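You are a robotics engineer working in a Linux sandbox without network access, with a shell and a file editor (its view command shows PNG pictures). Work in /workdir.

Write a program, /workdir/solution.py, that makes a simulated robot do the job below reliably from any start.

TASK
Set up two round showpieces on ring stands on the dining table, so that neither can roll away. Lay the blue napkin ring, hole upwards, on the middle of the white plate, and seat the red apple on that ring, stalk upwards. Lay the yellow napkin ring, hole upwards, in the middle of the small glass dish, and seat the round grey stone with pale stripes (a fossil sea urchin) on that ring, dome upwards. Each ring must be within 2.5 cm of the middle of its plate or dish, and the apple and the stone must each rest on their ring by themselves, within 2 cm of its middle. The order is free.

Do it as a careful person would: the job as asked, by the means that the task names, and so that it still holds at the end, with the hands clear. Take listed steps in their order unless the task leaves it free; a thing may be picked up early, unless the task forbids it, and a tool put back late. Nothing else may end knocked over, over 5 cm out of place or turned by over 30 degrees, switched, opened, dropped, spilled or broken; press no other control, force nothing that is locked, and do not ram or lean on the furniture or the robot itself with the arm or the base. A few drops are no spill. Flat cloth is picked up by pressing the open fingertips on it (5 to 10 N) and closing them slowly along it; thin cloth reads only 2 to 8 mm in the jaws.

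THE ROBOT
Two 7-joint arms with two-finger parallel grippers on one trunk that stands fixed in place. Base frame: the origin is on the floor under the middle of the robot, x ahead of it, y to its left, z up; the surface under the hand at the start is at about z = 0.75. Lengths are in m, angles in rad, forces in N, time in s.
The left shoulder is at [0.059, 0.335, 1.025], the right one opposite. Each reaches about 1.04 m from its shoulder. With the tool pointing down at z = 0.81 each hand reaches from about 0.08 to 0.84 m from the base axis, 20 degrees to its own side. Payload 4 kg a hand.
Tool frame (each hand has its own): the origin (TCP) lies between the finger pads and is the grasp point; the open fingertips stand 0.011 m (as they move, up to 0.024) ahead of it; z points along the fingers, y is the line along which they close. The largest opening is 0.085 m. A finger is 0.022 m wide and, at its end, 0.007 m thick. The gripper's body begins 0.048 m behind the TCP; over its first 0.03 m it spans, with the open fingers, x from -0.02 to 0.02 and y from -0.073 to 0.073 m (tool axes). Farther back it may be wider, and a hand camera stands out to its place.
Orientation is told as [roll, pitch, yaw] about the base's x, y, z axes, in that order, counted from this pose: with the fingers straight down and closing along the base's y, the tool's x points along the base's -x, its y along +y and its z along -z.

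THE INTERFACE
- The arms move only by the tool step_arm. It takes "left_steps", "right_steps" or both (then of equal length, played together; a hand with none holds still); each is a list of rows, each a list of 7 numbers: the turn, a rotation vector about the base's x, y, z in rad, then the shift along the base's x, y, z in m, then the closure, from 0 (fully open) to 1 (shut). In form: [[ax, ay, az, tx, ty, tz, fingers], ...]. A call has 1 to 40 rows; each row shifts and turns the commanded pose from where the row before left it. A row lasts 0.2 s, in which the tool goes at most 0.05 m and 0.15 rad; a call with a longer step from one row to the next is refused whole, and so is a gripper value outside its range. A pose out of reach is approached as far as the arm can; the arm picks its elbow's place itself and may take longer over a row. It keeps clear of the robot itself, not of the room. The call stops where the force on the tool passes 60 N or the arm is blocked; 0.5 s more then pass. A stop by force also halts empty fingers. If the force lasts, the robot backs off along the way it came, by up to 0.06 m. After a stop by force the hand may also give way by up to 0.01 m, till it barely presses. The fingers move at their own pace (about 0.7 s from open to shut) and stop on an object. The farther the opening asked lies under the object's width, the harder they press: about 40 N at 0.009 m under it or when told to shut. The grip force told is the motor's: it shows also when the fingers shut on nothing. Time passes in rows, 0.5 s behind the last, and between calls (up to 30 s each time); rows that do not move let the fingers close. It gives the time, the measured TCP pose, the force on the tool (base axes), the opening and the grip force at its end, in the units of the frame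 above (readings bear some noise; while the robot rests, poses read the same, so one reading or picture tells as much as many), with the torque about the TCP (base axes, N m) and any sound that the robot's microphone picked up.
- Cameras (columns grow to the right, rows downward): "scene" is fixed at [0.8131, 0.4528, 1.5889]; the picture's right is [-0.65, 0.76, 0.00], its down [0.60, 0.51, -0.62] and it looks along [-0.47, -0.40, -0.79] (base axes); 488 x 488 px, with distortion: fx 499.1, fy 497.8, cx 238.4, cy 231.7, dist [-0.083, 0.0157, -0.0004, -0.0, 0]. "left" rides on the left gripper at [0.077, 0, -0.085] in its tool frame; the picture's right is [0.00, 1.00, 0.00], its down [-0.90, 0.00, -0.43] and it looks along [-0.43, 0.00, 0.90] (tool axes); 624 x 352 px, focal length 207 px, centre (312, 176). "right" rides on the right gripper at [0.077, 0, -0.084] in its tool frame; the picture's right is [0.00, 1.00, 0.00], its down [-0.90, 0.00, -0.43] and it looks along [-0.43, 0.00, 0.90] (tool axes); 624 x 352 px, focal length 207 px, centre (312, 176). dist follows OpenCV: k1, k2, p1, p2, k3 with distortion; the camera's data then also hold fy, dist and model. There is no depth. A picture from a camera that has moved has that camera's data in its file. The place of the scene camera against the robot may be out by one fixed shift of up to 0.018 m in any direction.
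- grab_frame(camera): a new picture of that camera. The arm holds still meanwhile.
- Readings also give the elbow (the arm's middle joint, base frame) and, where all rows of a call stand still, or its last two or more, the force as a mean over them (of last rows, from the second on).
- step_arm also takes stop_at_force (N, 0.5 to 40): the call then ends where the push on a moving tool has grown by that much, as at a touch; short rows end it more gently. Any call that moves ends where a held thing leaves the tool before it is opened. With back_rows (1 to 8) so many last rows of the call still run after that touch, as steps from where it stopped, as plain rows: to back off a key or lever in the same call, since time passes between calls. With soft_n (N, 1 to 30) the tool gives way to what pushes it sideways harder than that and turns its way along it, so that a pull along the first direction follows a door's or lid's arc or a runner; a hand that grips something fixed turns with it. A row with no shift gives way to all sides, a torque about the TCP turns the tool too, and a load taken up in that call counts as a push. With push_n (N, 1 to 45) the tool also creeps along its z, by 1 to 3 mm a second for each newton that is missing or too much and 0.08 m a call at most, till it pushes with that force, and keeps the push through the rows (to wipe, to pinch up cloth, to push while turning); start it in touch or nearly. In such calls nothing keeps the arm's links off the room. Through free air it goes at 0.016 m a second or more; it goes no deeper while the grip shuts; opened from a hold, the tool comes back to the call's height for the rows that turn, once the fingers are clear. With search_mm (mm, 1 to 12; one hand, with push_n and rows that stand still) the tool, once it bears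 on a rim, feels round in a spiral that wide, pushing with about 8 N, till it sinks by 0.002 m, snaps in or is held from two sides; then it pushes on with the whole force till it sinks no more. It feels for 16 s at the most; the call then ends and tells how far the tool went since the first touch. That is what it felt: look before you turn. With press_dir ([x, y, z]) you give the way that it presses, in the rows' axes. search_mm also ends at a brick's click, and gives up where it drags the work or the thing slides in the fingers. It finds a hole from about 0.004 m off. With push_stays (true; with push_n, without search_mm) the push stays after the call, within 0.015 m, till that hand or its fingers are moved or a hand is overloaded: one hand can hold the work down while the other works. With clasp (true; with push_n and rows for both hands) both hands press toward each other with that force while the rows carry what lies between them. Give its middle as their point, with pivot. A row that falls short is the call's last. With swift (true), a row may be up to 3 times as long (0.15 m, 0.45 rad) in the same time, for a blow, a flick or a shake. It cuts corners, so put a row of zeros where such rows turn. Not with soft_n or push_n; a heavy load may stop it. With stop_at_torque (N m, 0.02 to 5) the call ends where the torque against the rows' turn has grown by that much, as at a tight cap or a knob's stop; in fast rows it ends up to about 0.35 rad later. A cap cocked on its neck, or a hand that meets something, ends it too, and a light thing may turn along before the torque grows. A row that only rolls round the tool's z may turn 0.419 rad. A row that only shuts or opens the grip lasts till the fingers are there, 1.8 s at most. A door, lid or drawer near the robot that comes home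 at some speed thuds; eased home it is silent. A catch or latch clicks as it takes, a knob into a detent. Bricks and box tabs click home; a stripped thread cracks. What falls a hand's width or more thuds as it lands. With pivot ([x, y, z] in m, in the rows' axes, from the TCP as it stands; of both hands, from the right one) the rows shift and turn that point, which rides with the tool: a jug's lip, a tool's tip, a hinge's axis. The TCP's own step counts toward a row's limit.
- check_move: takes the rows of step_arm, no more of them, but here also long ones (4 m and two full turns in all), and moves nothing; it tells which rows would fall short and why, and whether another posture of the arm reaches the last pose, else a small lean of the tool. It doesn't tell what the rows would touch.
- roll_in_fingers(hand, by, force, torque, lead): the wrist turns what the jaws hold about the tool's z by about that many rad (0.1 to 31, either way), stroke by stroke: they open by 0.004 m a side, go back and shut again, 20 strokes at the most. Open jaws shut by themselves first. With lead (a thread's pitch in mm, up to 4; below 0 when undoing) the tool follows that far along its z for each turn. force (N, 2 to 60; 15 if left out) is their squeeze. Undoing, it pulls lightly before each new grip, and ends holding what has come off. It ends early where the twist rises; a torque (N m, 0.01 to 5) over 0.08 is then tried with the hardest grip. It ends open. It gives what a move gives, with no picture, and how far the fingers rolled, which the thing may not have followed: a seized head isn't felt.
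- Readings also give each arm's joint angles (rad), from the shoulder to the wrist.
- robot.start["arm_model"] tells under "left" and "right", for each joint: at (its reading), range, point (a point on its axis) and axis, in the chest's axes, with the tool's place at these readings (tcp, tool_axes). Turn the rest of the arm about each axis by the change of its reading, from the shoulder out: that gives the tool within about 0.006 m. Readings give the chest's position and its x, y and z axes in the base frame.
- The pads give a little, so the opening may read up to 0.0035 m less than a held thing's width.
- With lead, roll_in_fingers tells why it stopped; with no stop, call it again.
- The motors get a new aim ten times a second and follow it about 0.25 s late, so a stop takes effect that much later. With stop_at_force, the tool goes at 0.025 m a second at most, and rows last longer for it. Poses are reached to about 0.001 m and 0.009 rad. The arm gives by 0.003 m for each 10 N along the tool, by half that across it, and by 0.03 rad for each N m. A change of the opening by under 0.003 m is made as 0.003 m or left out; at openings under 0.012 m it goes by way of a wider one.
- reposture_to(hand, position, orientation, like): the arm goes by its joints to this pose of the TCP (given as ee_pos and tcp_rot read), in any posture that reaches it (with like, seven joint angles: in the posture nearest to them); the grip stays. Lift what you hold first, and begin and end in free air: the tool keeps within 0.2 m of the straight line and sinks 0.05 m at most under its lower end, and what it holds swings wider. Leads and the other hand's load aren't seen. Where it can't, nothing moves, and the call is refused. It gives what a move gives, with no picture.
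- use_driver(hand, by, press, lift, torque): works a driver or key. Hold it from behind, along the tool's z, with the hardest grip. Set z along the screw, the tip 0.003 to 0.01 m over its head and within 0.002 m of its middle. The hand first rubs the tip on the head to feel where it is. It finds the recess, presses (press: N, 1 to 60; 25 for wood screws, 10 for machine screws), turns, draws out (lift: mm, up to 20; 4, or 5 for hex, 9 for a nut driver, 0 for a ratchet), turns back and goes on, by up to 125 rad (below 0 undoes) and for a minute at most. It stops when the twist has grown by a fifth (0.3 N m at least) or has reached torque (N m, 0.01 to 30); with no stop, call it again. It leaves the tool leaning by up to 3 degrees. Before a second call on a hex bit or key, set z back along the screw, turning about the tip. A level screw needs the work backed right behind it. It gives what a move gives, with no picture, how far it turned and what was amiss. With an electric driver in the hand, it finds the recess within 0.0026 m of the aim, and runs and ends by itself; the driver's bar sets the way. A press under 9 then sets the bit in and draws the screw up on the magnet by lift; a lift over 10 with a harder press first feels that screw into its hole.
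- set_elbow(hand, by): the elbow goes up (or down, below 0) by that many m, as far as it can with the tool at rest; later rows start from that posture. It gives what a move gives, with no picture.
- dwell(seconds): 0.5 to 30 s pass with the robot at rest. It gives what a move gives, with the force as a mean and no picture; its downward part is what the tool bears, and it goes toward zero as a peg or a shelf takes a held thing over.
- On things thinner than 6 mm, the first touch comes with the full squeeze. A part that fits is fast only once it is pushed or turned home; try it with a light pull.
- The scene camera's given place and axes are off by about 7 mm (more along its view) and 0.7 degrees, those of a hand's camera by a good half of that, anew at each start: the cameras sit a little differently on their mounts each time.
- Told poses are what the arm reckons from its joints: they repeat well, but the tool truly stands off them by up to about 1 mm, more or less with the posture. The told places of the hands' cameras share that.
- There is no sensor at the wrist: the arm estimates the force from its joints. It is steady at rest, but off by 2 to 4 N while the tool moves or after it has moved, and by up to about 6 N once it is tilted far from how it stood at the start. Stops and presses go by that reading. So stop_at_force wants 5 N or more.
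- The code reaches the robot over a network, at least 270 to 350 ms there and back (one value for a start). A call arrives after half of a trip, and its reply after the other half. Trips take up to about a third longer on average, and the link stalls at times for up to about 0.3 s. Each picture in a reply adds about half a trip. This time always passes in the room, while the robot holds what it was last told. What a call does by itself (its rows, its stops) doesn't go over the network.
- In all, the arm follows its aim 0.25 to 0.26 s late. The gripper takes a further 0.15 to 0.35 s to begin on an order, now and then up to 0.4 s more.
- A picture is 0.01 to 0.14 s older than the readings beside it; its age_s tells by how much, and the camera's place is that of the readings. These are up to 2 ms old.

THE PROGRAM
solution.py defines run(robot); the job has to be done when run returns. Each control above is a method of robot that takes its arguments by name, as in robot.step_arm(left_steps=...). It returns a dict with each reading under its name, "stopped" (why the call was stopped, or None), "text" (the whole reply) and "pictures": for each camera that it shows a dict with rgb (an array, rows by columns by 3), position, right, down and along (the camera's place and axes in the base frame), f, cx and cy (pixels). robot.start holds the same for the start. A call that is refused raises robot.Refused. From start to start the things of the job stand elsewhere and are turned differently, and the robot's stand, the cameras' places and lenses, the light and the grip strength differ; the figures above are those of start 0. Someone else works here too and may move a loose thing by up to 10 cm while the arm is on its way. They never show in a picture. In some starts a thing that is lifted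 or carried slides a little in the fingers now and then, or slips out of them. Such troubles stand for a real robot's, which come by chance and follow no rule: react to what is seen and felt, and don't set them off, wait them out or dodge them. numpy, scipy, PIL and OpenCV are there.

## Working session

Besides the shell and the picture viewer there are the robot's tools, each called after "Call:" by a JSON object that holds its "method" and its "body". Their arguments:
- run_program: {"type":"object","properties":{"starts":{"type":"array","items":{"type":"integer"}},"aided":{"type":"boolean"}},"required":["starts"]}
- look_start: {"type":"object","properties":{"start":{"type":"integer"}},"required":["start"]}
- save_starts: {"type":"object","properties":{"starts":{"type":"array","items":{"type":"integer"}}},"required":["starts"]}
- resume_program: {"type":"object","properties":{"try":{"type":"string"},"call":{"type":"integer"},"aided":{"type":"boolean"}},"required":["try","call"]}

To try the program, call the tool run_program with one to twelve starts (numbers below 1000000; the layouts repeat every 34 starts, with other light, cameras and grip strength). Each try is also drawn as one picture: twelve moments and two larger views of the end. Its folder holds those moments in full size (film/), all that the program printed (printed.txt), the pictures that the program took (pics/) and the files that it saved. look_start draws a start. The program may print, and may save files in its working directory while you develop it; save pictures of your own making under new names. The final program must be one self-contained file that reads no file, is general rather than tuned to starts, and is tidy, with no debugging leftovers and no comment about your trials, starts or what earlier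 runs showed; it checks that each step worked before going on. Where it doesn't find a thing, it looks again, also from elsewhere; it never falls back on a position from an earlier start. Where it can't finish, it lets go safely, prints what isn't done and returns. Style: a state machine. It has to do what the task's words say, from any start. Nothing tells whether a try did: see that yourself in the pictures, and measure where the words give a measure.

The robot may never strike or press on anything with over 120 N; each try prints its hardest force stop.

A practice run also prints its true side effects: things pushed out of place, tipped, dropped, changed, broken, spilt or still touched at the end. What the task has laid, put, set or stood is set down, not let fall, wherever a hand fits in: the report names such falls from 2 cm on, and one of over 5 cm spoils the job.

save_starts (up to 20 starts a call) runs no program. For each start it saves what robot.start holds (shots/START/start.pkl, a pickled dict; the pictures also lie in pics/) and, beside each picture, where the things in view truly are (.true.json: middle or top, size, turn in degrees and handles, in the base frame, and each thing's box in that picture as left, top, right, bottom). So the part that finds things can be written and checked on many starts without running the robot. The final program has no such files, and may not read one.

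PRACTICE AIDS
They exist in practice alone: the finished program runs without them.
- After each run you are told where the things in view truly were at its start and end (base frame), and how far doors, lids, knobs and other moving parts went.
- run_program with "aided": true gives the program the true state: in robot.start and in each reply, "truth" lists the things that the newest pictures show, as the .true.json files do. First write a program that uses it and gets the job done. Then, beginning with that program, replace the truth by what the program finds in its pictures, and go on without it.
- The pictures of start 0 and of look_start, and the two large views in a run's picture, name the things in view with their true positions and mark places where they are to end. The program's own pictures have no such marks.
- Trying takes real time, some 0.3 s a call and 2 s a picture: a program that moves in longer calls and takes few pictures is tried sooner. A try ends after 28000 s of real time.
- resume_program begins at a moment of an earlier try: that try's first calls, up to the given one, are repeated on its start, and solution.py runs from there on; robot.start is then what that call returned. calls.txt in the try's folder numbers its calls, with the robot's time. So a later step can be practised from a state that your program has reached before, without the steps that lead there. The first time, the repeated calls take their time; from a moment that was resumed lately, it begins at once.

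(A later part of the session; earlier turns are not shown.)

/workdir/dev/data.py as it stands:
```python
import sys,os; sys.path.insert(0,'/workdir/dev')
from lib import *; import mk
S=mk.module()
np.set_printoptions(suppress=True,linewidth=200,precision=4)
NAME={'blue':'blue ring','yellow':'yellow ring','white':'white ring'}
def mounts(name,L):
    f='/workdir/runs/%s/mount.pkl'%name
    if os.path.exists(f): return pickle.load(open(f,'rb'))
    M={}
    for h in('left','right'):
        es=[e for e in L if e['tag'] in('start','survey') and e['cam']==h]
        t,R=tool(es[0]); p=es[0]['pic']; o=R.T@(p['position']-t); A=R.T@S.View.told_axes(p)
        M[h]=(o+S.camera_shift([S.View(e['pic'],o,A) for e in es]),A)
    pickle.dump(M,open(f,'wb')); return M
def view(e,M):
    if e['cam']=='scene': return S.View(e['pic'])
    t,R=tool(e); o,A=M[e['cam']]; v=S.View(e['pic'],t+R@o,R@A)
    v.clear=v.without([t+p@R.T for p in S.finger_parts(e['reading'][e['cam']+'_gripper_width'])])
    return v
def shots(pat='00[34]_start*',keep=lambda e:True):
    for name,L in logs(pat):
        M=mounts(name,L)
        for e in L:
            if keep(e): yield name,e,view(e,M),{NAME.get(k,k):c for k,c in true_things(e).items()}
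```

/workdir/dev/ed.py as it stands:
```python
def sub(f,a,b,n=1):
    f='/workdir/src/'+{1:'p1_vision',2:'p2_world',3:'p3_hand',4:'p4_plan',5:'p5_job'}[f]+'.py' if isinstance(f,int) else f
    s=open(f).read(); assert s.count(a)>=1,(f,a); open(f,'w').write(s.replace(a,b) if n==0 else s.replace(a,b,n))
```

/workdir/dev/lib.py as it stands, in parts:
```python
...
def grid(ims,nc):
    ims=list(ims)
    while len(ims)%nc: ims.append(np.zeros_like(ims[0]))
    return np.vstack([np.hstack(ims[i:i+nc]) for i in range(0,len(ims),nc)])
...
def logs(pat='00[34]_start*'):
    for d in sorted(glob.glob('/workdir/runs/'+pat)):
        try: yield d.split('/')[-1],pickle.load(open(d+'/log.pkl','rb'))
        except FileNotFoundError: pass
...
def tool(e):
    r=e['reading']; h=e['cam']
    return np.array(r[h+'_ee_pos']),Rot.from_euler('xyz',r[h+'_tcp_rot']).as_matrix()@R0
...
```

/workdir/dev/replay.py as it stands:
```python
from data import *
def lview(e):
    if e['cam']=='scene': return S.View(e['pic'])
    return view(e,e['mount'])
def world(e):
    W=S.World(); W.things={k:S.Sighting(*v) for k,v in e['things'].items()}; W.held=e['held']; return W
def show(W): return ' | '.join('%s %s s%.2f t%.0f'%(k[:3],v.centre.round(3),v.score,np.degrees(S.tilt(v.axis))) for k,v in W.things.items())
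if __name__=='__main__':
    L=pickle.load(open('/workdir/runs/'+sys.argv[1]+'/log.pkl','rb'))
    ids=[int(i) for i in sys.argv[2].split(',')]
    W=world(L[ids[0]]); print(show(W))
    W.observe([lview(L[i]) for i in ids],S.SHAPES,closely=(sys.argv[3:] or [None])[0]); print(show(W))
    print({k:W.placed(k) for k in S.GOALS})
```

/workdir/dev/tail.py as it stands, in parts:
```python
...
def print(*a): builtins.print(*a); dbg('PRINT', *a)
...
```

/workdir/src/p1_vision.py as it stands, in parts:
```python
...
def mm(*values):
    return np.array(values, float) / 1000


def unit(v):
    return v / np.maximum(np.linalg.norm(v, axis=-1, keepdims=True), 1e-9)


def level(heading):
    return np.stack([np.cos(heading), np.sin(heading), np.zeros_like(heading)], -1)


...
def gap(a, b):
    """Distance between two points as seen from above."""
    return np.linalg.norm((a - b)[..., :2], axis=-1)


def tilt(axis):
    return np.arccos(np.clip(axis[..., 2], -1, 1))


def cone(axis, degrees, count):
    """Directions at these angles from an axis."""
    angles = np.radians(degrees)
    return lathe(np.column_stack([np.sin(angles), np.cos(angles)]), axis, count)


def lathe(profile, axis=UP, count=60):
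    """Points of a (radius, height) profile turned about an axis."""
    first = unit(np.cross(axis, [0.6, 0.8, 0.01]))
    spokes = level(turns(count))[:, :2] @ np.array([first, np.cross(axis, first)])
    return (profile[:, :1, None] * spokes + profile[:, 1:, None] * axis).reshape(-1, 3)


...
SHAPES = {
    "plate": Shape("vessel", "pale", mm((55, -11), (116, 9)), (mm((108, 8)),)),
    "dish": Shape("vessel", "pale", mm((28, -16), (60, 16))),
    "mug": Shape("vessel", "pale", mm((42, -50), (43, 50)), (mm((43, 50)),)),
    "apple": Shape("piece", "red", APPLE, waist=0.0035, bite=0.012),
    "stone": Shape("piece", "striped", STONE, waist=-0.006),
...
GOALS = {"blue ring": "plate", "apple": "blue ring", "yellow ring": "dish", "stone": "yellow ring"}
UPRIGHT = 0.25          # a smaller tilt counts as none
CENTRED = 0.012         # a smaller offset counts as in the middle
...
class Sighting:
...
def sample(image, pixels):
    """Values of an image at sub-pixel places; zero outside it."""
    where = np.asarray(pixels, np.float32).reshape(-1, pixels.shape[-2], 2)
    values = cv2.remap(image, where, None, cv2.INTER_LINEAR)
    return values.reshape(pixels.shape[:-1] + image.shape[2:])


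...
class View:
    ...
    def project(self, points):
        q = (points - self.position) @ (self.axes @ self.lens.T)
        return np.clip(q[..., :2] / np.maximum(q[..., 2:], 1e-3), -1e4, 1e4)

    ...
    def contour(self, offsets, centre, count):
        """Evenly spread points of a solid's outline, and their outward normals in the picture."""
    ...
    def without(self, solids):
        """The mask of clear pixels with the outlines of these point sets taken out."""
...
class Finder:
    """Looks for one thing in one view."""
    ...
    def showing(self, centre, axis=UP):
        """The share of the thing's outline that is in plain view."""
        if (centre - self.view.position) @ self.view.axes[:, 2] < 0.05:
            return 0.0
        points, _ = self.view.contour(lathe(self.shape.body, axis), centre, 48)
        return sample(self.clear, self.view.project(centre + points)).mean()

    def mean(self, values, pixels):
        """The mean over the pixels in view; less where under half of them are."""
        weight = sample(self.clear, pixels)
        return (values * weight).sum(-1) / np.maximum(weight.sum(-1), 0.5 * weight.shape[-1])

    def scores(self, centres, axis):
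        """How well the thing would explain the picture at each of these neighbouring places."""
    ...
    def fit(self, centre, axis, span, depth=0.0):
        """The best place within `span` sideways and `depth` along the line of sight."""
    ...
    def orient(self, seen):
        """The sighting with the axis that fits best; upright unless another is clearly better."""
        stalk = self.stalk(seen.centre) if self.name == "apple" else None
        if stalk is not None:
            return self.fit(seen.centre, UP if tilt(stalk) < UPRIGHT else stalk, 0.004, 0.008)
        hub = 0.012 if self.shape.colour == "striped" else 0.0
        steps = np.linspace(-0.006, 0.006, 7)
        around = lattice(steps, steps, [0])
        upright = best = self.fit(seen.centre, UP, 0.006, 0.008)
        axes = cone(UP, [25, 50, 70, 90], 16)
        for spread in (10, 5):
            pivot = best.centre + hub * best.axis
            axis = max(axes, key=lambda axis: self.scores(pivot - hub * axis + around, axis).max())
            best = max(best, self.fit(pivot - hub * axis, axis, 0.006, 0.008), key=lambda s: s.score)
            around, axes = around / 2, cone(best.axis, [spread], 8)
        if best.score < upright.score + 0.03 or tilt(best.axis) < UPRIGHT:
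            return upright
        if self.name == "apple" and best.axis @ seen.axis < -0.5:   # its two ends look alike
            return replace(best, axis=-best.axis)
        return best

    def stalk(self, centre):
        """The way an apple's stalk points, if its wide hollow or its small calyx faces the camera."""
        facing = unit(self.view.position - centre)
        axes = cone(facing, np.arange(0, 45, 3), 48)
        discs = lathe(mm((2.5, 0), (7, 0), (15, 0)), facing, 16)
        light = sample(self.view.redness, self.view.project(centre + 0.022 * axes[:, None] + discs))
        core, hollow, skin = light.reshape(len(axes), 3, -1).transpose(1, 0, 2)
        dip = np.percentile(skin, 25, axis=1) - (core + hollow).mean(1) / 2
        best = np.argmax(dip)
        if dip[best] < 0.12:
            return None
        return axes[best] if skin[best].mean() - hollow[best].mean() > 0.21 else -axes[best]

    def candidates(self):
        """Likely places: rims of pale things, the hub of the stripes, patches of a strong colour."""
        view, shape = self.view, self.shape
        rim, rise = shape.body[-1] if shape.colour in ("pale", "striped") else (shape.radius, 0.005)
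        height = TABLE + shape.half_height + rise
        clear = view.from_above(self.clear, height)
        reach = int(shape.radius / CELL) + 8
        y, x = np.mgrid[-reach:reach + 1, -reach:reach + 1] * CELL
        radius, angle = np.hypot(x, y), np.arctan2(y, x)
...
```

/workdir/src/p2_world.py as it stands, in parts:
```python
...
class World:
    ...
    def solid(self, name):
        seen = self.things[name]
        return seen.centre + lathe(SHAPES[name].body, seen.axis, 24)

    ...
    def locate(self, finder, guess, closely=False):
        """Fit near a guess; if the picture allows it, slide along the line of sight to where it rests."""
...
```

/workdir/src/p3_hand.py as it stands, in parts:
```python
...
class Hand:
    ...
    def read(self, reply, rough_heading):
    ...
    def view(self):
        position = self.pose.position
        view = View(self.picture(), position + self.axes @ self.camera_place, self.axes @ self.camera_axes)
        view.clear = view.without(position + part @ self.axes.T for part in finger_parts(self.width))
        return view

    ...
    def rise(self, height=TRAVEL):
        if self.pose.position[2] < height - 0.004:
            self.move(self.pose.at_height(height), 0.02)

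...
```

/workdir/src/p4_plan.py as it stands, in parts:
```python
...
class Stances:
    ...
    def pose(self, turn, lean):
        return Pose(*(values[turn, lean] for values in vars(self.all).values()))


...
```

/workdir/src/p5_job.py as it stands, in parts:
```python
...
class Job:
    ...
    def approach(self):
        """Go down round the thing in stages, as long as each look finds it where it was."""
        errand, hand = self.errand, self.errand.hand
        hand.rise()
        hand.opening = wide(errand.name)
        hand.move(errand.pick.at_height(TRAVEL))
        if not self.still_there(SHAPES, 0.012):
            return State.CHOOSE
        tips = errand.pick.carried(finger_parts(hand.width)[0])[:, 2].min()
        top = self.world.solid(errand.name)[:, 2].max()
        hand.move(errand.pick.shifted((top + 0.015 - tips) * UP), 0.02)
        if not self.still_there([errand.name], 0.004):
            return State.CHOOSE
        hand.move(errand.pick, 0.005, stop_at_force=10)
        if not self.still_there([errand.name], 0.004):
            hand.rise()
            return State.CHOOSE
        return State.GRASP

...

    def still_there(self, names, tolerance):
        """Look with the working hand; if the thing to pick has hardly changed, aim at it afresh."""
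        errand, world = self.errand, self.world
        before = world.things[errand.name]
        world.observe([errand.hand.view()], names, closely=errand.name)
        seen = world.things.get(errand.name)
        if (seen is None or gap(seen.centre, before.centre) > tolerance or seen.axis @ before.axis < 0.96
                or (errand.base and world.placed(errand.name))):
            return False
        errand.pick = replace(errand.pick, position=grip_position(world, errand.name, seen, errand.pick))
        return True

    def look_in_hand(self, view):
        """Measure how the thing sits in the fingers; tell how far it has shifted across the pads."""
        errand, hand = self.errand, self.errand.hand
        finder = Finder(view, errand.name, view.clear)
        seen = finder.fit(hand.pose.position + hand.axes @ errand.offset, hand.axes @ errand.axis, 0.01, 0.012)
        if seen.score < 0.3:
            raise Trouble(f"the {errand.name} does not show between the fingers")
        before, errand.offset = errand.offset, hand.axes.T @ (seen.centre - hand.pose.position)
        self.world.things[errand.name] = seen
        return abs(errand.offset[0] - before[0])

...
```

View /workdir/dev/m1.png

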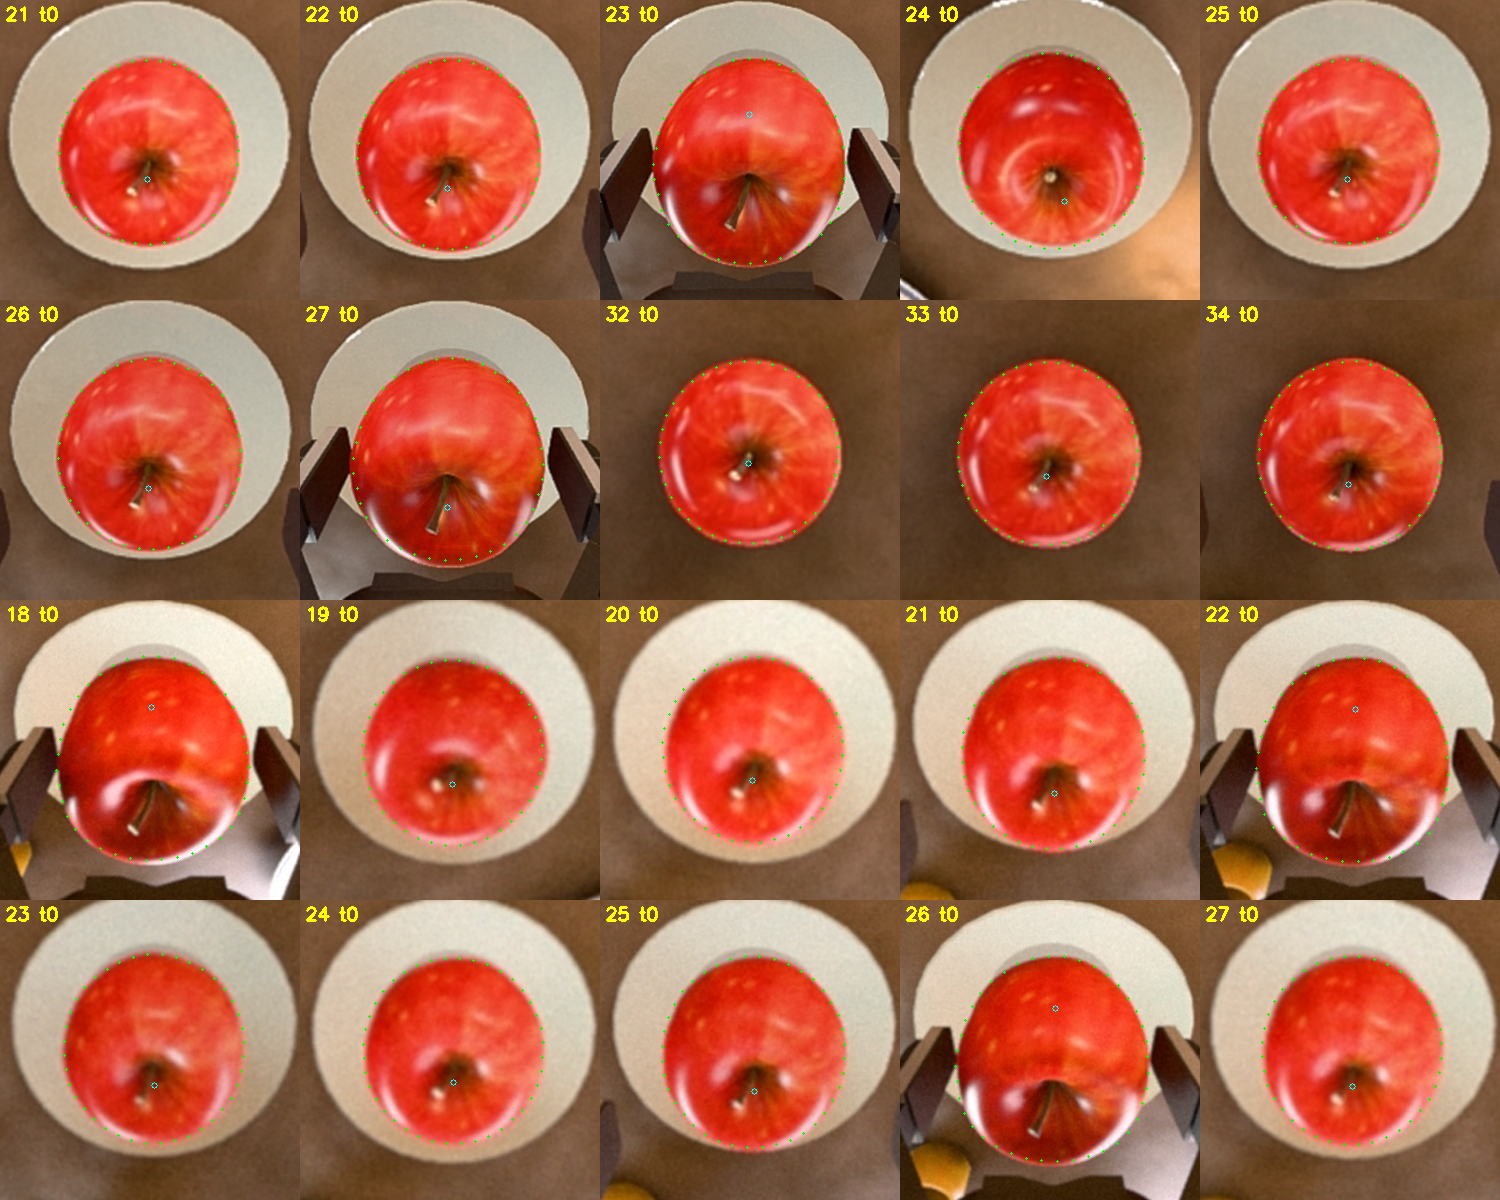

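```bash
cd /workdir && cat > dev/t_stalk.py <<'E'
from replay import *
def feats(v,centre):
    facing = S.unit(v.position - centre)
    axes = S.cone(facing, np.arange(0, 45, 3), 48)
    discs = S.lathe(S.mm((2.5, 0), (7, 0), (15, 0)), facing, 16)
    light = S.sample(v.redness, v.project(centre + 0.022 * axes[:, None] + discs))
    core, hollow, skin = light.reshape(len(axes), 3, -1).transpose(1, 0, 2)
    dip = np.percentile(skin, 25, axis=1) - (core + hollow).mean(1) / 2
    b = np.argmax(dip)
    return dip[b], skin[b].mean() - hollow[b].mean(), np.degrees(np.arccos(axes[b]@facing)), np.degrees(S.tilt(axes[b])), np.degrees(S.tilt(facing))
R=[]
for name,L in logs('0[01]*_start*'):
    M=None
    for i,e in enumerate(L):
        if e['cam']=='scene' or not e.get('truth') or e['tag']=='start': continue
        t=[t for t in e['truth'] if t['name']=='apple']
        if not t: continue
        if 'mount' in e:
            if i<5: continue
            v=lview(e)
        else:
            M=M or mounts(name,L); v=view(e,M)
        c=np.array(t[0]['centre']); d=np.linalg.norm(c-v.position)
        f=S.Finder(v,'apple',v.clear)
        if d>0.3 or f.showing(c)<0.6: continue
        s=f.fit(c,S.UP,0.004,0.008)
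        R.append((name,i,d,t[0]['tilt'],*feats(v,s.centre)))
pickle.dump(R,open('/workdir/dev/stalk.pkl','wb'))
A=np.array([r[2:] for r in R])
up=A[A[:,1]<6]
for lo,hi in((0,.105),(.105,.135),(.135,.17),(.17,.22),(.22,.3)):
    for a0,a1 in((0,20),(20,30),(30,40),(40,90)):
        m=up[(up[:,0]>=lo)&(up[:,0]<hi)&(up[:,6]>=a0)&(up[:,6]<a1)]
        if len(m): print(lo,hi,'obl',a0,a1,len(m),'dip',np.percentile(m[:,2],[0,5,50]).round(2),'wide',np.percentile(m[:,3],[0,5,50]).round(2),'tilt',np.percentile(m[:,5],[50,95,100]).round())
for r in R:
    if r[3]>=25: print(r[0],r[1],np.round(r[2:],2))
E
python3 dev/t_stalk.py
```

```text
0.105 0.135 obl 20 30 88 dip [0.48 0.49 0.55] wide [0.28 0.29 0.33] tilt [ 4.  7. 11.]
0.105 0.135 obl 30 40 45 dip [0.32 0.32 0.4 ] wide [0.13 0.17 0.22] tilt [ 3.  8. 11.]
0.105 0.135 obl 40 90 7 dip [0.29 0.3  0.35] wide [0.14 0.15 0.22] tilt [2. 6. 7.]
0.135 0.17 obl 0 20 4 dip [0.58 0.58 0.59] wide [0.33 0.33 0.35] tilt [3. 4. 4.]
0.135 0.17 obl 20 30 19 dip [0.44 0.49 0.54] wide [0.19 0.22 0.26] tilt [3. 5. 6.]
0.17 0.22 obl 0 20 45 dip [0.47 0.5  0.55] wide [0.27 0.32 0.36] tilt [4. 7. 7.]
0.17 0.22 obl 20 30 33 dip [0.44 0.47 0.52] wide [0.22 0.26 0.31] tilt [ 3.  9. 15.]
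0.17 0.22 obl 30 40 4 dip [0.24 0.27 0.52] wide [-0.77 -0.63  0.19] tilt [4. 8. 8.]
0.17 0.22 obl 40 90 2 dip [-0.01 -0.    0.07] wide [-0.72 -0.68 -0.35] tilt [33. 52. 55.]
0.22 0.3 obl 0 20 23 dip [0.44 0.44 0.51] wide [0.24 0.27 0.35] tilt [5. 6. 9.]
0.22 0.3 obl 20 30 22 dip [0.47 0.47 0.55] wide [0.23 0.23 0.29] tilt [6. 7. 9.]
0.22 0.3 obl 30 40 5 dip [0.53 0.53 0.55] wide [0.23 0.24 0.35] tilt [4. 4. 4.]
0.22 0.3 obl 40 90 15 dip [0.05 0.06 0.1 ] wide [-0.89 -0.18  0.17] tilt [13. 21. 24.]
005_start16 28 [  0.26 101.     0.     0.     6.     9.86  11.62]
005_start16 31 [  0.18 101.     0.02   0.03  42.    38.37   5.05]
005_start16 32 [  0.26 176.     0.25   0.09   9.     4.41   5.05]
005_start16 35 [  0.18 176.     0.35   0.08   9.     3.45   5.55]
005_start16 36 [ 0.25 99.    0.01  0.   33.   36.49  5.86]
005_start2 28 [ 0.26 85.    0.01  0.03 30.   27.64  3.27]
005_start2 31 [ 0.19 85.    0.    0.03 42.   37.26  6.12]
005_start2 32 [  0.26 176.     0.31   0.13   6.     2.45   3.71]
005_start2 35 [  0.19 176.     0.38   0.13   6.     0.65   5.4 ]
005_start2 36 [  0.26 100.     0.03   0.05  27.    24.35   4.76]
```

```bash
cd /workdir && python3 - <<'E'
import sys; sys.path.insert(0,'dev')
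from ed import sub
sub(1,'''    def fit(self, centre, axis, span, depth=0.0):
        """The best place within `span` sideways and `depth` along the line of sight."""
        ray = unit(centre - self.view.position)
''','''    def fit(self, centre, axis, span, depth=0.0, pull=0.0):
        """The best place within `span` sideways and `depth` along the line of sight.

        With `pull`, a place loses that much score for each metre that it lies off the given one.
        """
        given, ray = centre, unit(centre - self.view.position)
''')
sub(1,'''            scores = self.scores(centres, axis)
            centre = centres[np.argmax(scores)]
''','''            scores = self.scores(centres, axis) - pull * np.linalg.norm(centres - given, axis=1)
            centre = centres[np.argmax(scores)]
''')
E
cat > dev/t_inhand.py <<'E'
from replay import *
TN={'apple':'apple','stone':'fossil sea urchin'}
FULL={'blue':'blue ring','yellow':'yellow ring'}
res={}
for name,L in logs(sys.argv[1]):
    for i,e in enumerate(L):
        w=e['tag'].split()
        if len(w)<3 or w[1] not in('grasp','carry','set_down'): continue
        n=FULL.get(w[2],w[2]); t,R=tool(e); v=lview(e)
        if w[1]=='grasp': ref=R.T@(e['things'][n][0]-t); ax=R.T@e['things'][n][1]
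        c=min([np.array(q['centre']) for q in e['truth'] if q['name']==TN.get(n,'napkin ring')],key=lambda c:np.linalg.norm(c-t))
        f=S.Finder(v,n,v.clear); row=[1000*(t+R@ref-c)]; sc=[]
        for pull in(0,5,10,15,25):
            s=f.fit(t+R@ref,R@ax,0.01,0.012,pull); row.append(1000*(s.centre-c)); sc.append(s.score)
        res.setdefault(w[2],[]).append((np.array(row),sc))
        if np.linalg.norm(row[0])>3.5: print(name,e['tag'],np.array(row).round().astype(int).tolist(),np.round(sc,2))
for k,r in res.items():
    A=np.array([x[0] for x in r]); print(k,len(r),'rms xy',np.sqrt((A[...,:2]**2).sum(-1).mean(0)).round(1),'max',np.linalg.norm(A[...,:2],axis=-1).max(0).round(1),'z rms',np.sqrt((A[...,2]**2).mean(0)).round(1),'max',abs(A[...,2]).max(0).round(1),'min score',np.min([x[1] for x in r],0).round(2))
E
python3 dev/t_inhand.py '011_*'
```

```text
011_start6 37 carry yellow [[1, -2, -5], [0, -1, 0], [0, -1, 0], [0, -1, 0], [-1, -1, -1], [-1, -1, -1]] [0.79 0.77 0.74 0.72 0.68]
011_start6 38 set_down yellow [[0, 0, -6], [-1, 0, -2], [-1, 0, -2], [-1, 0, -2], [-1, 0, -2], [-1, 0, -2]] [0.8  0.78 0.76 0.74 0.7 ]
011_start6 39 set_down yellow [[1, -1, -5], [0, 0, 0], [-1, 0, -1], [-1, 0, -1], [-1, 0, -1], [-1, 0, -1]] [0.83 0.81 0.79 0.77 0.73]
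blue 42 rms xy [0.8 1.6 1.2 1.  1.  0.9] max [1.9 3.9 3.1 2.1 2.1 2. ] z rms [0.4 2.5 1.6 1.3 1.  0.8] max [1.1 5.1 3.9 3.1 2.5 2.5] min score [0.58 0.56 0.56 0.55 0.55]
apple 46 rms xy [1.3 2.4 1.3 1.1 1.  1.1] max [2.4 6.  3.3 3.2 2.  1.9] z rms [0.9 2.7 1.9 1.6 1.2 1. ] max [3.1 5.4 4.2 4.  3.7 2.9] min score [0.69 0.68 0.67 0.66 0.62]
yellow 42 rms xy [0.9 0.9 0.8 0.8 0.8 0.8] max [1.8 1.9 1.7 1.3 1.3 1.6] z rms [1.4 0.9 0.7 0.5 0.6 0.6] max [5.7 2.1 2.1 2.1 2.1 2.1] min score [0.74 0.74 0.73 0.72 0.68]
stone 45 rms xy [1.1 2.5 1.2 1.1 1.  1. ] max [2.1 9.5 3.  3.  3.  3. ] z rms [0.6 4.2 1.6 1.  0.7 0.7] max [ 1.4 16.3  4.5  2.3  1.8  1.8] min score [0.39 0.37 0.35 0.34 0.32]
```

```bash
cd /workdir && python3 - <<'E'
import sys; sys.path.insert(0,'dev')
from ed import sub
sub(1,'UPRIGHT = 0.25 ','UPRIGHT = 0.3  ')
sub(1,'stalk = self.stalk(seen.centre) if','stalk = self.stalk(seen) if')
s=open('src/p1_vision.py').read()
i=s.index('    def stalk(self'); j=s.index('    def candidates')
s=s[:i]+'''    def stalk(self, seen):
        """The way an apple's stalk points, if its wide hollow or its small calyx faces the camera."""
        facing = unit(self.view.position - seen.centre)
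        axes = cone(facing, np.arange(0, 45, 3), 48)
        discs = lathe(mm((2.5, 0), (7, 0), (15, 0)), facing, 16)
        light = sample(self.view.redness, self.view.project(seen.centre + 0.022 * axes[:, None] + discs))
        core, hollow, skin = light.reshape(len(axes), 3, -1).transpose(1, 0, 2)
        dip = np.percentile(skin, 25, axis=1) - (core + hollow).mean(1) / 2
        best = np.argmax(dip)
        if dip[best] < 0.16:
            return None
        if axes[best] @ facing < np.cos(0.5):   # too slanted to tell the two ends apart
            return np.copysign(1, axes[best] @ seen.axis) * axes[best]
        return np.copysign(1, dip[best] + skin[best].mean() - hollow[best].mean() - 0.56) * axes[best]

'''+s[j:]
open('src/p1_vision.py','w').write(s)
sub(5,'''        seen = finder.fit(hand.pose.position + hand.axes @ errand.offset, hand.axes @ errand.axis, 0.01, 0.012)
        if seen.score < 0.3:''','''        centre, axis = hand.pose.position + hand.axes @ errand.offset, hand.axes @ errand.axis
        seen = finder.fit(centre, axis, 0.01, 0.012, pull=12)
        if seen.score < 0.2:''')
sub(5,'''        if not self.still_there([errand.name], 0.004):
            hand.rise()''','''        if not self.still_there([errand.name], 0.004, closely=False):
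            hand.rise()''')
sub(5,'def still_there(self, names, tolerance):','def still_there(self, names, tolerance, closely=True):')
sub(5,'names, closely=errand.name)','names, closely=errand.name if closely else None)')
E
head -30 runs/011_start9/out.txt | cut -c1-250; sed -n '/plan yellow/,/SET_DOWN/p' runs/011_start12/out.txt | cut -c1-200 | head -60
```

```text
SURVEY
     6.1 l n27 [0.5508 0.2811 1.0011] err [0.8 1.1 1.1] F [-1.8, -0.9, -2.7] w 0.0852 0.1 
    13.2 r n27 [ 0.5493 -0.2781  1.0004] err [-0.7  1.9  0.4] F [0.7, 0.6, 1.6] w 0.0852 0.0 
  #7 obs 2.9s plate:[0.456 0.039 0.761] s0.59 t0 e[ 1 -1  0]/0 | dish:[0.639 0.182 0.766] s0.85 t0 e[-1  2  0]/0 | apple:[0.64  0.18  0.786] s0.88 t0 e[ 0  0 -1]/0 | stone:[0.669 0.031 0.764] s0.69 t0 e[-1  1  0]/0 | blue:[ 0.449 -0.25   0.763] s0.87
CHOOSE
    21.6 l n9 [0.4491 0.5003 1.0487] err [-0.9  0.3 -1.3] F [-0.7, 0.0, -1.8] w 0.0852 0.0 
  plan blue ring -> plate right pick [12. 10.] place [43. 10.]
APPROACH
    23.9 r n5 [ 0.4459 -0.251   0.8947] err [-0.6 -0.8 -0.3] F [0.0, -1.3, 1.4] w 0.0632 0.1 
  #8 obs 0.3s blue:[ 0.45  -0.251  0.763] s0.87 t0 e[ 0 -1  0]/0 | white:[ 0.601 -0.301  0.763] s0.60 t0 e[ 1 -1  0]/0
    26.6 r n5 [ 0.4476 -0.2515  0.8102] err [ 0.4  0.1 -0.6] F [0.4, -0.7, 1.7] w 0.0632 0.0 
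  #9 obs 0.1s blue ring:GONE
CHOOSE
SEARCH
    30.1 l n9 [0.5502 0.279  1.0002] err [ 0.2 -1.   0.2] F [-1.4, -0.5, -3.4] w 0.0852 0.1 
    31.9 r n5 [ 0.4474 -0.2513  0.8967] err [-0.2  0.2  1.7] F [-0.1, -0.3, 0.3] w 0.0632 0.0 
    33.9 r n5 [ 0.5504 -0.2797  0.9994] err [ 0.4  0.3 -0.6] F [0.9, 0.3, 1.7] w 0.0852 0.0 
  #12 obs 1.1s plate:[0.453 0.041 0.761] s0.83 t0 e[-2  1  0]/0 | dish:[0.638 0.181 0.766] s0.85 t0 e[-2  1  0]/0 | apple:[0.64  0.18  0.786] s0.88 t0 e[ 0  0 -1]/0 | blue:[ 0.433 -0.33   0.763] s0.87 t0 e[-1 -1  0]/0 | yellow:[0.394 0.348 0.763] s0.
CHOOSE
    39.6 l n9 [0.4506 0.5005 1.0502] err [0.6 0.5 0.2] F [0.6, -0.8, -0.2] w 0.0852 0.0 
  plan blue ring -> plate right pick [ 1. 10.] place [44. 10.]
APPROACH
    42.2 r n6 [ 0.4302 -0.3296  0.8954] err [-0.3 -0.1  0.4] F [0.4, 0.2, 1.4] w 0.0632 0.1 
  #13 obs 0.2s blue:[ 0.434 -0.33   0.763] s0.87 t0 e[ 0 -1  0]/0
    44.9 r n5 [ 0.4315 -0.3302  0.8103] err [ 0.  -0.2 -0.5] F [0.6, 1.1, 1.8] w 0.0632 0.1 
  #14 obs 0.1s blue:[ 0.434 -0.33   0.763] s0.87 t0 e[ 0 -1  0]/0
    47.8 r n7 [ 0.4321 -0.3296  0.7777] err [ 0.6  0.2 -0.5] F [0.3, 0.7, 2.0] w 0.0632 0.1 
  #15 obs 0.1s blue:[ 0.435 -0.329  0.763] s0.86 t0 e[1 0 0]/0
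GRASP
    50.0 r n1 [ 0.4323 -0.3298  0.7781] err [ 0.2 -0.2  0.4] F [0.4, 0.6, 2.2] w 0.0452 36.5 
  plan yellow ring -> dish left pick [-3. 15.] place [-19.  15.]
APPROACH
    92.8 l n13 [0.6075 0.3074 0.8941] err [ 0.2 -0.3 -0.9] F [-0.1, 0.0, -1.6] w 0.0632 0.0 
  #24 obs 0.1s yellow:[0.612 0.306 0.763] s0.83 t0 e[-1  0  0]/0
    95.2 l n5 [0.6081 0.3069 0.8113] err [ 0.5  0.5 -0.1] F [-0.1, 0.2, -1.3] w 0.0632 0.0 
  #25 obs 0.2s yellow:[0.585 0.358 0.775] s0.69 t61 e[ 6 -4 12]/0
CHOOSE
  plan yellow ring -> [0.7  0.18 0.75] left pick [-82. -20.] place [-14.  40.]
APPROACH
    99.5 l n5 [0.608  0.3064 0.895 ] err [-0.1 -0.5  0. ] F [0.1, -0.3, -2.6] w 0.0632 0.1 
   102.9 l n13 [0.5859 0.3533 0.8945] err [ 0.   0.6 -0.5] F [-0.9, -1.1, 0.0] w 0.0632 0.0 
  #26 obs 0.1s yellow:[0.579 0.362 0.763] s0.87 t0 e[0 0 0]/0
CHOOSE
  plan yellow ring -> dish left pick [ 3. 15.] place [-19.  15.]
APPROACH
   107.8 l n14 [0.574  0.3613 0.895 ] err [-1.2 -0.9  0. ] F [-0.3, 0.4, -1.5] w 0.0632 0.1 
  #27 obs 0.1s yellow:[0.578 0.362 0.763] s0.85 t0 e[-1  0  0]/0
   110.1 l n5 [0.5743 0.3624 0.8109] err [ 0.   0.6 -0.5] F [0.0, -0.4, 0.0] w 0.0632 0.0 
  #28 obs 0.1s yellow:[0.579 0.362 0.763] s0.87 t0 e[0 0 0]/0
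   112.8 l n7 [0.5749 0.3621 0.7781] err [ 0.3 -0.   0.2] F [0.3, 1.7, -1.0] w 0.0632 0.1 
  #29 obs 0.1s yellow:[0.579 0.362 0.763] s0.86 t0 e[0 0 0]/0
GRASP
   114.8 l n1 [0.5746 0.3623 0.7786] err [-0.3  0.2  0.5] F [-0.2, 0.9, -2.0] w 0.0456 42.4 
  #30 in hand [ 1.6 -0.  15.2] yellow:[0.58  0.363 0.764] s0.85 t0 e[0 1 1]/0
CARRY
   116.7 l n3 [0.5754 0.3622 0.8221] err [ 0.8 -0.1  0.8] F [-1.3, 0.9, -2.6] w 0.0456 41.8 
   119.1 l n16 [0.6696 0.2123 0.8197] err [-73.3 115.   -1.6] F [0.0, 2.3, -0.2] w 0.0332 0.1 stopped in row 10 (left hand): the held thing left the tool; the commanded pose is now the measured one
PRINT CARRY: nothing is left between the fingers
RECOVER
   120.7 l n1 [0.6701 0.2123 0.8201] err [0.5 0.  0.4] F [-0.2, 2.1, -0.9] w 0.0632 0.0 
   121.8 l n2 [0.6694 0.2122 0.8398] err [-0.7 -0.1 -0.3] F [0.5, 0.7, -1.6] w 0.0632 0.0 
   123.2 l n3 [0.6702 0.2122 0.8955] err [0.8 0.  0.5] F [-1.0, 0.1, -2.0] w 0.0632 0.1 
  #31 obs 0.1s dish:[0.789 0.081 0.766] s0.75 t0 e[-1  1  0]/0 | yellow:[0.643 0.26  0.763] s0.85 t0 e[-1  1  0]/0
CHOOSE
  plan yellow ring -> dish left pick [-7. 15.] place [-19.  15.]
APPROACH
   125.5 l n2 [0.6382 0.2606 0.8952] err [-0.5  0.4  0.2] F [0.0, 0.6, 0.3] w 0.0632 0.0 
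  #32 obs 0.1s yellow:[0.643 0.26  0.763] s0.84 t0 e[-1  1  0]/0
   127.9 l n5 [0.6383 0.2599 0.8103] err [-0.6 -0.6 -1.1] F [-0.6, 1.4, -0.5] w 0.0632 0.1 
  #33 obs 0.1s yellow:[0.643 0.26  0.763] s0.87 t0 e[-1  1  0]/0
   130.6 l n7 [0.6391 0.2607 0.7783] err [0.2 0.4 0.4] F [1.4, 0.1, 0.5] w 0.0632 0.1 
  #34 obs 0.1s yellow:[0.643 0.259 0.763] s0.86 t0 e[-1  0  0]/0
GRASP
   132.6 l n1 [0.6393 0.2608 0.7787] err [0.2 0.1 0.4] F [1.3, 0.2, 0.7] w 0.044 40.1 
  #35 in hand [ 0.9  0.1 15.1] yellow:[0.644 0.26  0.764] s0.85 t0 e[0 0 1]/0
CARRY
   134.4 l n3 [0.6393 0.2606 0.8214] err [ 0.  -0.2 -0. ] F [0.5, 0.9, -1.4] w 0.044 40.2 
   137.4 l n10 [0.7428 0.0977 0.8212] err [-0.2  0.3 -0.2] F [0.0, 0.9, -1.5] w 0.044 40.1 
  #36 in hand [ 0.9  0.1 15.1] yellow:[0.747 0.096 0.807] s0.82 t0 e[0 0 1]/0
  #36 obs 0.0s dish:[0.79  0.081 0.766] s0.84 t0 e[0 1 0]/0 | stone:[ 0.82  -0.069  0.764] s0.75 t0 e[0 1 0]/0
SET_DOWN
```

```bash
cd /workdir && cat > dev/t_mug.py <<'E'
from replay import *
ims=[]
for name,L in list(logs('011_*'))[:8]:
    for i in (5,6,7):
        e=L[i]; v=lview(e); t=[t for t in (e['truth']+L[7]['truth']) if 'mug' in t['name']][0]; a=np.radians(t['yaw']); c=np.array(t['centre'])-0.0195*np.array([np.cos(a),np.sin(a),0])
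        f=S.Finder(v,'mug',v.clear); s=f.fit(c,S.UP,0.012 if v.exact else 0.03)
        u=v.project(c); half=0.1*v.lens[0,0]/((c-v.position)@v.axes[:,2]); k=120/half
        M=np.array([[k,0,120-k*u[0]],[0,k,120-k*u[1]]]); im=cv2.warpAffine(e['pic']['rgb'][...,::-1],M,(240,240),flags=cv2.INTER_CUBIC)
        p,_=v.contour(S.lathe(S.SHAPES['mug'].body),s.centre,30)
        for q in v.project(s.centre+p): cv2.circle(im,tuple(int(a) for a in M@[*q,1]),1,(0,255,0),-1)
        cv2.putText(im,'%s %.2f %s'%(name[9:],s.score,(1000*(s.centre-c)[:2]).round().astype(int)),(5,20),0,0.55,(0,255,255),2); ims.append(im)
cv2.imwrite('/workdir/dev/m1.png',grid(ims,6))
E
python3 dev/t_mug.py
```

```text
(no output)
```

View /workdir/dev/m1.png

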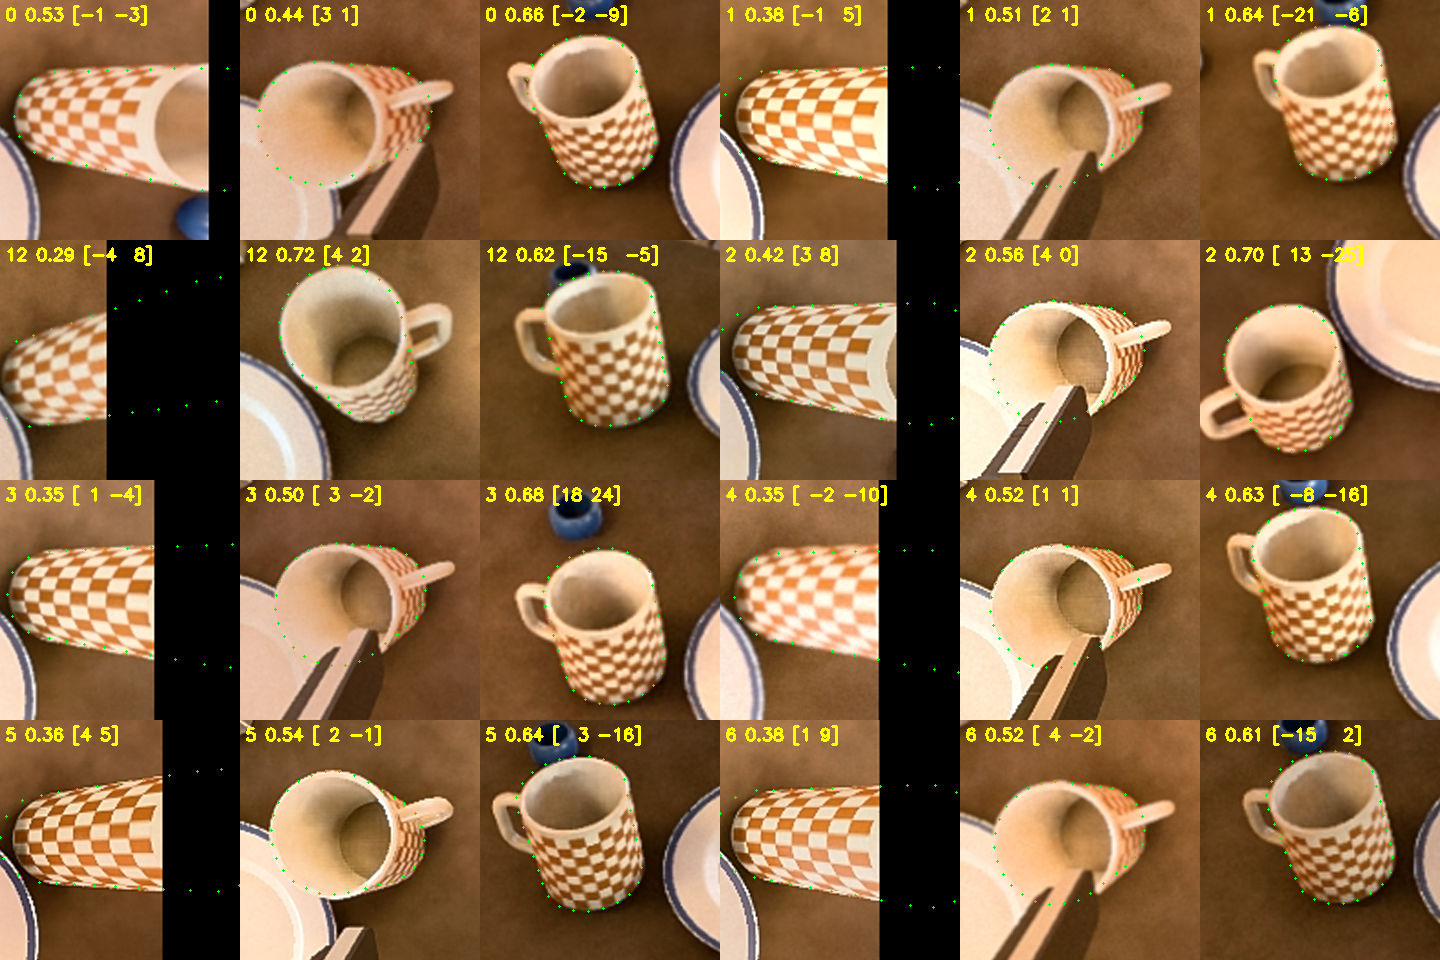

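```bash
cd /workdir && nproc && cat > dev/t_mug2.py <<'E'
from replay import *
from multiprocessing import Pool
def job(d):
    L=pickle.load(open(d+'/log.pkl','rb')); out=[]
    t=[t for e in L[:8] for t in e['truth'] if 'mug' in t['name']][0]; a=np.radians(t['yaw']); c=np.array(t['centre'])-0.0195*np.array([np.cos(a),np.sin(a),0])
    for i,e in enumerate(L):
        if i<5 or e['tag'].split()[1] in('grasp','set_down'): continue
        v=lview(e); W=world(e); W.things.pop('mug',None)
        f=S.Finder(v,'mug',v.without([W.solid(W.held)] if W.held else []))
        ss=[W.locate(f,S.Sighting(q,S.UP)) for q in f.candidates()]; ss=[s for s in ss if f.showing(s.centre)>0.5]
        good=max([s.score for s in ss if S.gap(s.centre,c)<0.035],default=0); bad=max([s for s in ss if S.gap(s.centre,c)>=0.035],key=lambda s:s.score,default=None)
        out.append((d[-9:],e['tag'],e['cam'],f.showing(c),good,bad.score if bad else 0,W.locate(f,S.Sighting(c,S.UP)).score))
    return out
R=sum(Pool(4).map(job,sorted(glob.glob('/workdir/runs/'+sys.argv[1]))),[])
for cam in('scene','left','right'):
    A=np.array([r[3:] for r in R if r[2]==cam]); vis=A[A[:,0]>0.6]
    print(cam,len(A),len(vis),'found',np.percentile(vis[:,1],[0,5,25,50]).round(2),'local',np.percentile(vis[:,3],[0,5,25,50]).round(2),'false',np.percentile(A[:,2],[50,90,99,100]).round(2))
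for r in R:
    if r[0].endswith('t9') and 'survey' in r[1] or r[5]>0.45: print(r[:3],np.round(r[3:],2))
E
python3 dev/t_mug2.py '011_*'
```

```text
2
scene 21 21 found [0.   0.   0.62 0.64] local [0.09 0.1  0.3  0.56] false [0.33 0.4  0.41 0.41]
left 212 19 found [0.   0.   0.51 0.55] local [0.38 0.4  0.51 0.55] false [0.32 0.82 0.88 0.9 ]
right 88 49 found [0.19 0.28 0.47 0.51] local [0.25 0.28 0.47 0.51] false [0.22 0.31 0.76 0.85]
('11_start0', '16 approach apple', 'left') [0.19 0.   0.86 0.16]
('11_start0', '17 approach apple', 'left') [0.02 0.   0.75 0.01]
('11_start0', '20 carry apple', 'left') [0.   0.   0.61 0.  ]
('11_start0', '31 release yellow', 'left') [0.4  0.   0.82 0.33]
('11_start0', '36 carry stone', 'left') [0.02 0.   0.45 0.01]
('11_start0', '39 release stone', 'left') [0.44 0.   0.85 0.26]
('11_start1', '18 approach apple', 'left') [0.19 0.   0.79 0.14]
('11_start1', '19 approach apple', 'left') [0.04 0.   0.82 0.03]
('11_start1', '33 release yellow', 'left') [0.4  0.   0.77 0.32]
('11_start1', '38 carry stone', 'left') [0.06 0.   0.72 0.02]
('11_start1', '41 release stone', 'left') [0.48 0.   0.79 0.36]
('1_start12', '16 approach apple', 'left') [0.46 0.   0.68 0.35]
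('1_start12', '17 approach apple', 'left') [0.17 0.   0.78 0.13]
('1_start12', '39 release yellow', 'left') [0.46 0.   0.82 0.36]
('1_start12', '44 carry stone', 'left') [0.17 0.   0.7  0.1 ]
('1_start12', '47 release stone', 'left') [0.48 0.   0.76 0.36]
('11_start2', '16 approach apple', 'left') [0.12 0.   0.8  0.12]
('11_start2', '33 release yellow', 'left') [0.42 0.   0.76 0.33]
('11_start2', '38 carry stone', 'left') [0.06 0.   0.64 0.03]
('11_start2', '41 release stone', 'left') [0.48 0.   0.88 0.33]
('11_start3', '12 carry blue', 'right') [0.4  0.   0.62 0.21]
('11_start3', '16 approach apple', 'left') [0.27 0.   0.87 0.2 ]
('11_start3', '17 approach apple', 'left') [0.06 0.   0.86 0.02]
('11_start3', '28 carry yellow', 'left') [0.27 0.   0.87 0.21]
('11_start3', '31 release yellow', 'left') [0.35 0.   0.83 0.3 ]
('11_start3', '36 carry stone', 'left') [0.02 0.   0.63 0.01]
('11_start3', '39 release stone', 'left') [0.44 0.   0.87 0.31]
('11_start4', '16 approach apple', 'left') [0.35 0.   0.75 0.26]
('11_start4', '17 approach apple', 'left') [0.12 0.   0.67 0.05]
('11_start4', '19 approach apple', 'left') [0.72 0.48 0.76 0.48]
('11_start4', '20 approach apple', 'left') [0.23 0.   0.78 0.17]
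('11_start4', '21 approach apple', 'left') [0.04 0.   0.58 0.01]
('11_start4', '23 approach apple', 'left') [0.   0.   0.69 0.  ]
('11_start4', '24 approach apple', 'left') [0.23 0.   0.76 0.18]
('11_start4', '25 approach apple', 'left') [0.04 0.   0.7  0.01]
('11_start4', '27 approach apple', 'left') [0.19 0.   0.71 0.11]
('11_start4', '28 approach apple', 'left') [0.55 0.   0.76 0.42]
('11_start4', '32 carry apple', 'left') [0.   0.   0.56 0.  ]
('11_start4', '43 release yellow', 'left') [0.38 0.   0.77 0.29]
('11_start4', '48 carry stone', 'left') [0.02 0.   0.51 0.02]
('11_start4', '51 release stone', 'left') [0.44 0.   0.83 0.32]
('11_start5', '16 approach apple', 'left') [0.08 0.   0.81 0.08]
('11_start5', '17 approach apple', 'left') [0.   0.   0.81 0.01]
('11_start5', '28 carry yellow', 'left') [0.35 0.   0.9  0.26]
('11_start5', '31 release yellow', 'left') [0.4  0.   0.8  0.32]
('11_start5', '36 carry stone', 'left') [0.06 0.   0.7  0.03]
('11_start5', '39 release stone', 'left') [0.46 0.   0.87 0.34]
('11_start6', '20 approach apple', 'left') [0.15 0.   0.86 0.13]
('11_start6', '21 approach apple', 'left') [0.02 0.   0.82 0.01]
('11_start6', '37 carry yellow', 'left') [0.31 0.   0.87 0.22]
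('11_start6', '40 release yellow', 'left') [0.35 0.   0.79 0.3 ]
('11_start6', '45 carry stone', 'left') [0.04 0.   0.53 0.02]
('11_start6', '48 release stone', 'left') [0.44 0.   0.88 0.33]
('11_start7', '16 approach apple', 'left') [0.35 0.   0.85 0.25]
('11_start7', '19 approach apple', 'left') [0.15 0.   0.73 0.08]
('11_start7', '20 approach apple', 'left') [0.54 0.   0.8  0.42]
('11_start7', '21 approach apple', 'left') [0.31 0.   0.47 0.22]
('11_start7', '23 approach apple', 'left') [0.61 0.   0.75 0.45]
('11_start7', '24 approach apple', 'left') [0.19 0.   0.8  0.14]
('11_start7', '25 approach apple', 'left') [0.   0.   0.53 0.01]
('11_start7', '27 approach apple', 'left') [0.   0.   0.8  0.02]
('11_start7', '28 approach apple', 'left') [0.52 0.   0.81 0.4 ]
('11_start7', '36 approach yellow', 'left') [0.   0.   0.55 0.  ]
('11_start7', '43 release yellow', 'left') [0.31 0.   0.79 0.21]
('11_start7', '50 carry stone', 'right') [0.   0.   0.75 0.01]
('11_start7', '52 carry stone', 'right') [0.   0.   0.46 0.  ]
('11_start7', '54 release stone', 'right') [0.06 0.   0.52 0.07]
('11_start7', '55 approach stone', 'right') [0.06 0.   0.51 0.06]
('11_start7', '62 release stone', 'right') [0.   0.   0.85 0.  ]
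('11_start9', '5 survey ', 'left') [0.73 0.51 0.38 0.51]
('11_start9', '6 survey ', 'right') [0.83 0.49 0.22 0.49]
('11_start9', '7 survey ', 'scene') [1.   0.   0.18 0.13]
('11_start9', '21 approach apple', 'left') [0.23 0.   0.87 0.2 ]
('11_start9', '22 approach apple', 'left') [0.04 0.   0.68 0.02]
('11_start9', '24 approach apple', 'left') [0.41 0.   0.69 0.29]
('11_start9', '25 approach apple', 'left') [0.12 0.   0.86 0.11]
('11_start9', '29 carry apple', 'left') [0.29 0.   0.56 0.19]
('11_start9', '32 release apple', 'left') [0.23 0.   0.55 0.15]
('11_start9', '33 approach apple', 'left') [0.12 0.   0.6  0.06]
('11_start9', '45 carry yellow', 'left') [0.38 0.   0.87 0.29]
('11_start9', '48 release yellow', 'left') [0.44 0.   0.79 0.34]
('11_start9', '53 carry stone', 'left') [0.06 0.   0.63 0.03]
('11_start9', '56 release stone', 'left') [0.48 0.   0.88 0.34]
```

```bash
cd /workdir && cat > dev/t_h.py <<'E'
from replay import *
ims=[]
H=S.mm((48,33),(56,33),(64,33),(72,31),(77,22),(78,8),(78,-6),(75,-18),(66,-24),(52,-25))
for name,i in (('011_start12',6),('011_start12',7),('011_start2',7),('011_start5',6)):
    L=pickle.load(open('/workdir/runs/%s/log.pkl'%name,'rb'))
    e=L[i]; v=lview(e); t=[t for t in (e['truth']+L[7]['truth']) if 'mug' in t['name']][0]; a=np.radians(t['yaw']); c=np.array(t['centre'])-0.0195*np.array([np.cos(a),np.sin(a),0])
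    f=S.Finder(v,'mug',v.clear); s=f.fit(c,S.UP,0.012 if v.exact else 0.03)
    u=v.project(c); half=0.11*v.lens[0,0]/((c-v.position)@v.axes[:,2]); k=200/half
    rgb=e['pic']['rgb']
    if 'dist' in e['pic']: rgb=cv2.undistort(np.ascontiguousarray(rgb),v.lens,np.array(e['pic']['dist']))
    M=np.array([[k,0,200-k*u[0]],[0,k,200-k*u[1]]]); im=cv2.warpAffine(rgb[...,::-1],M,(400,400),flags=cv2.INTER_CUBIC)
    for q in v.project(s.centre+H[:,:1]*S.level(np.array(a))+H[:,1:]*S.UP): cv2.circle(im,tuple(int(a) for a in M@[*q,1]),2,(255,0,0),-1)
    ims.append(im)
cv2.imwrite('/workdir/dev/m1.png',grid(ims,4))
E
python3 dev/t_h.py
```

```text
(no output)
```

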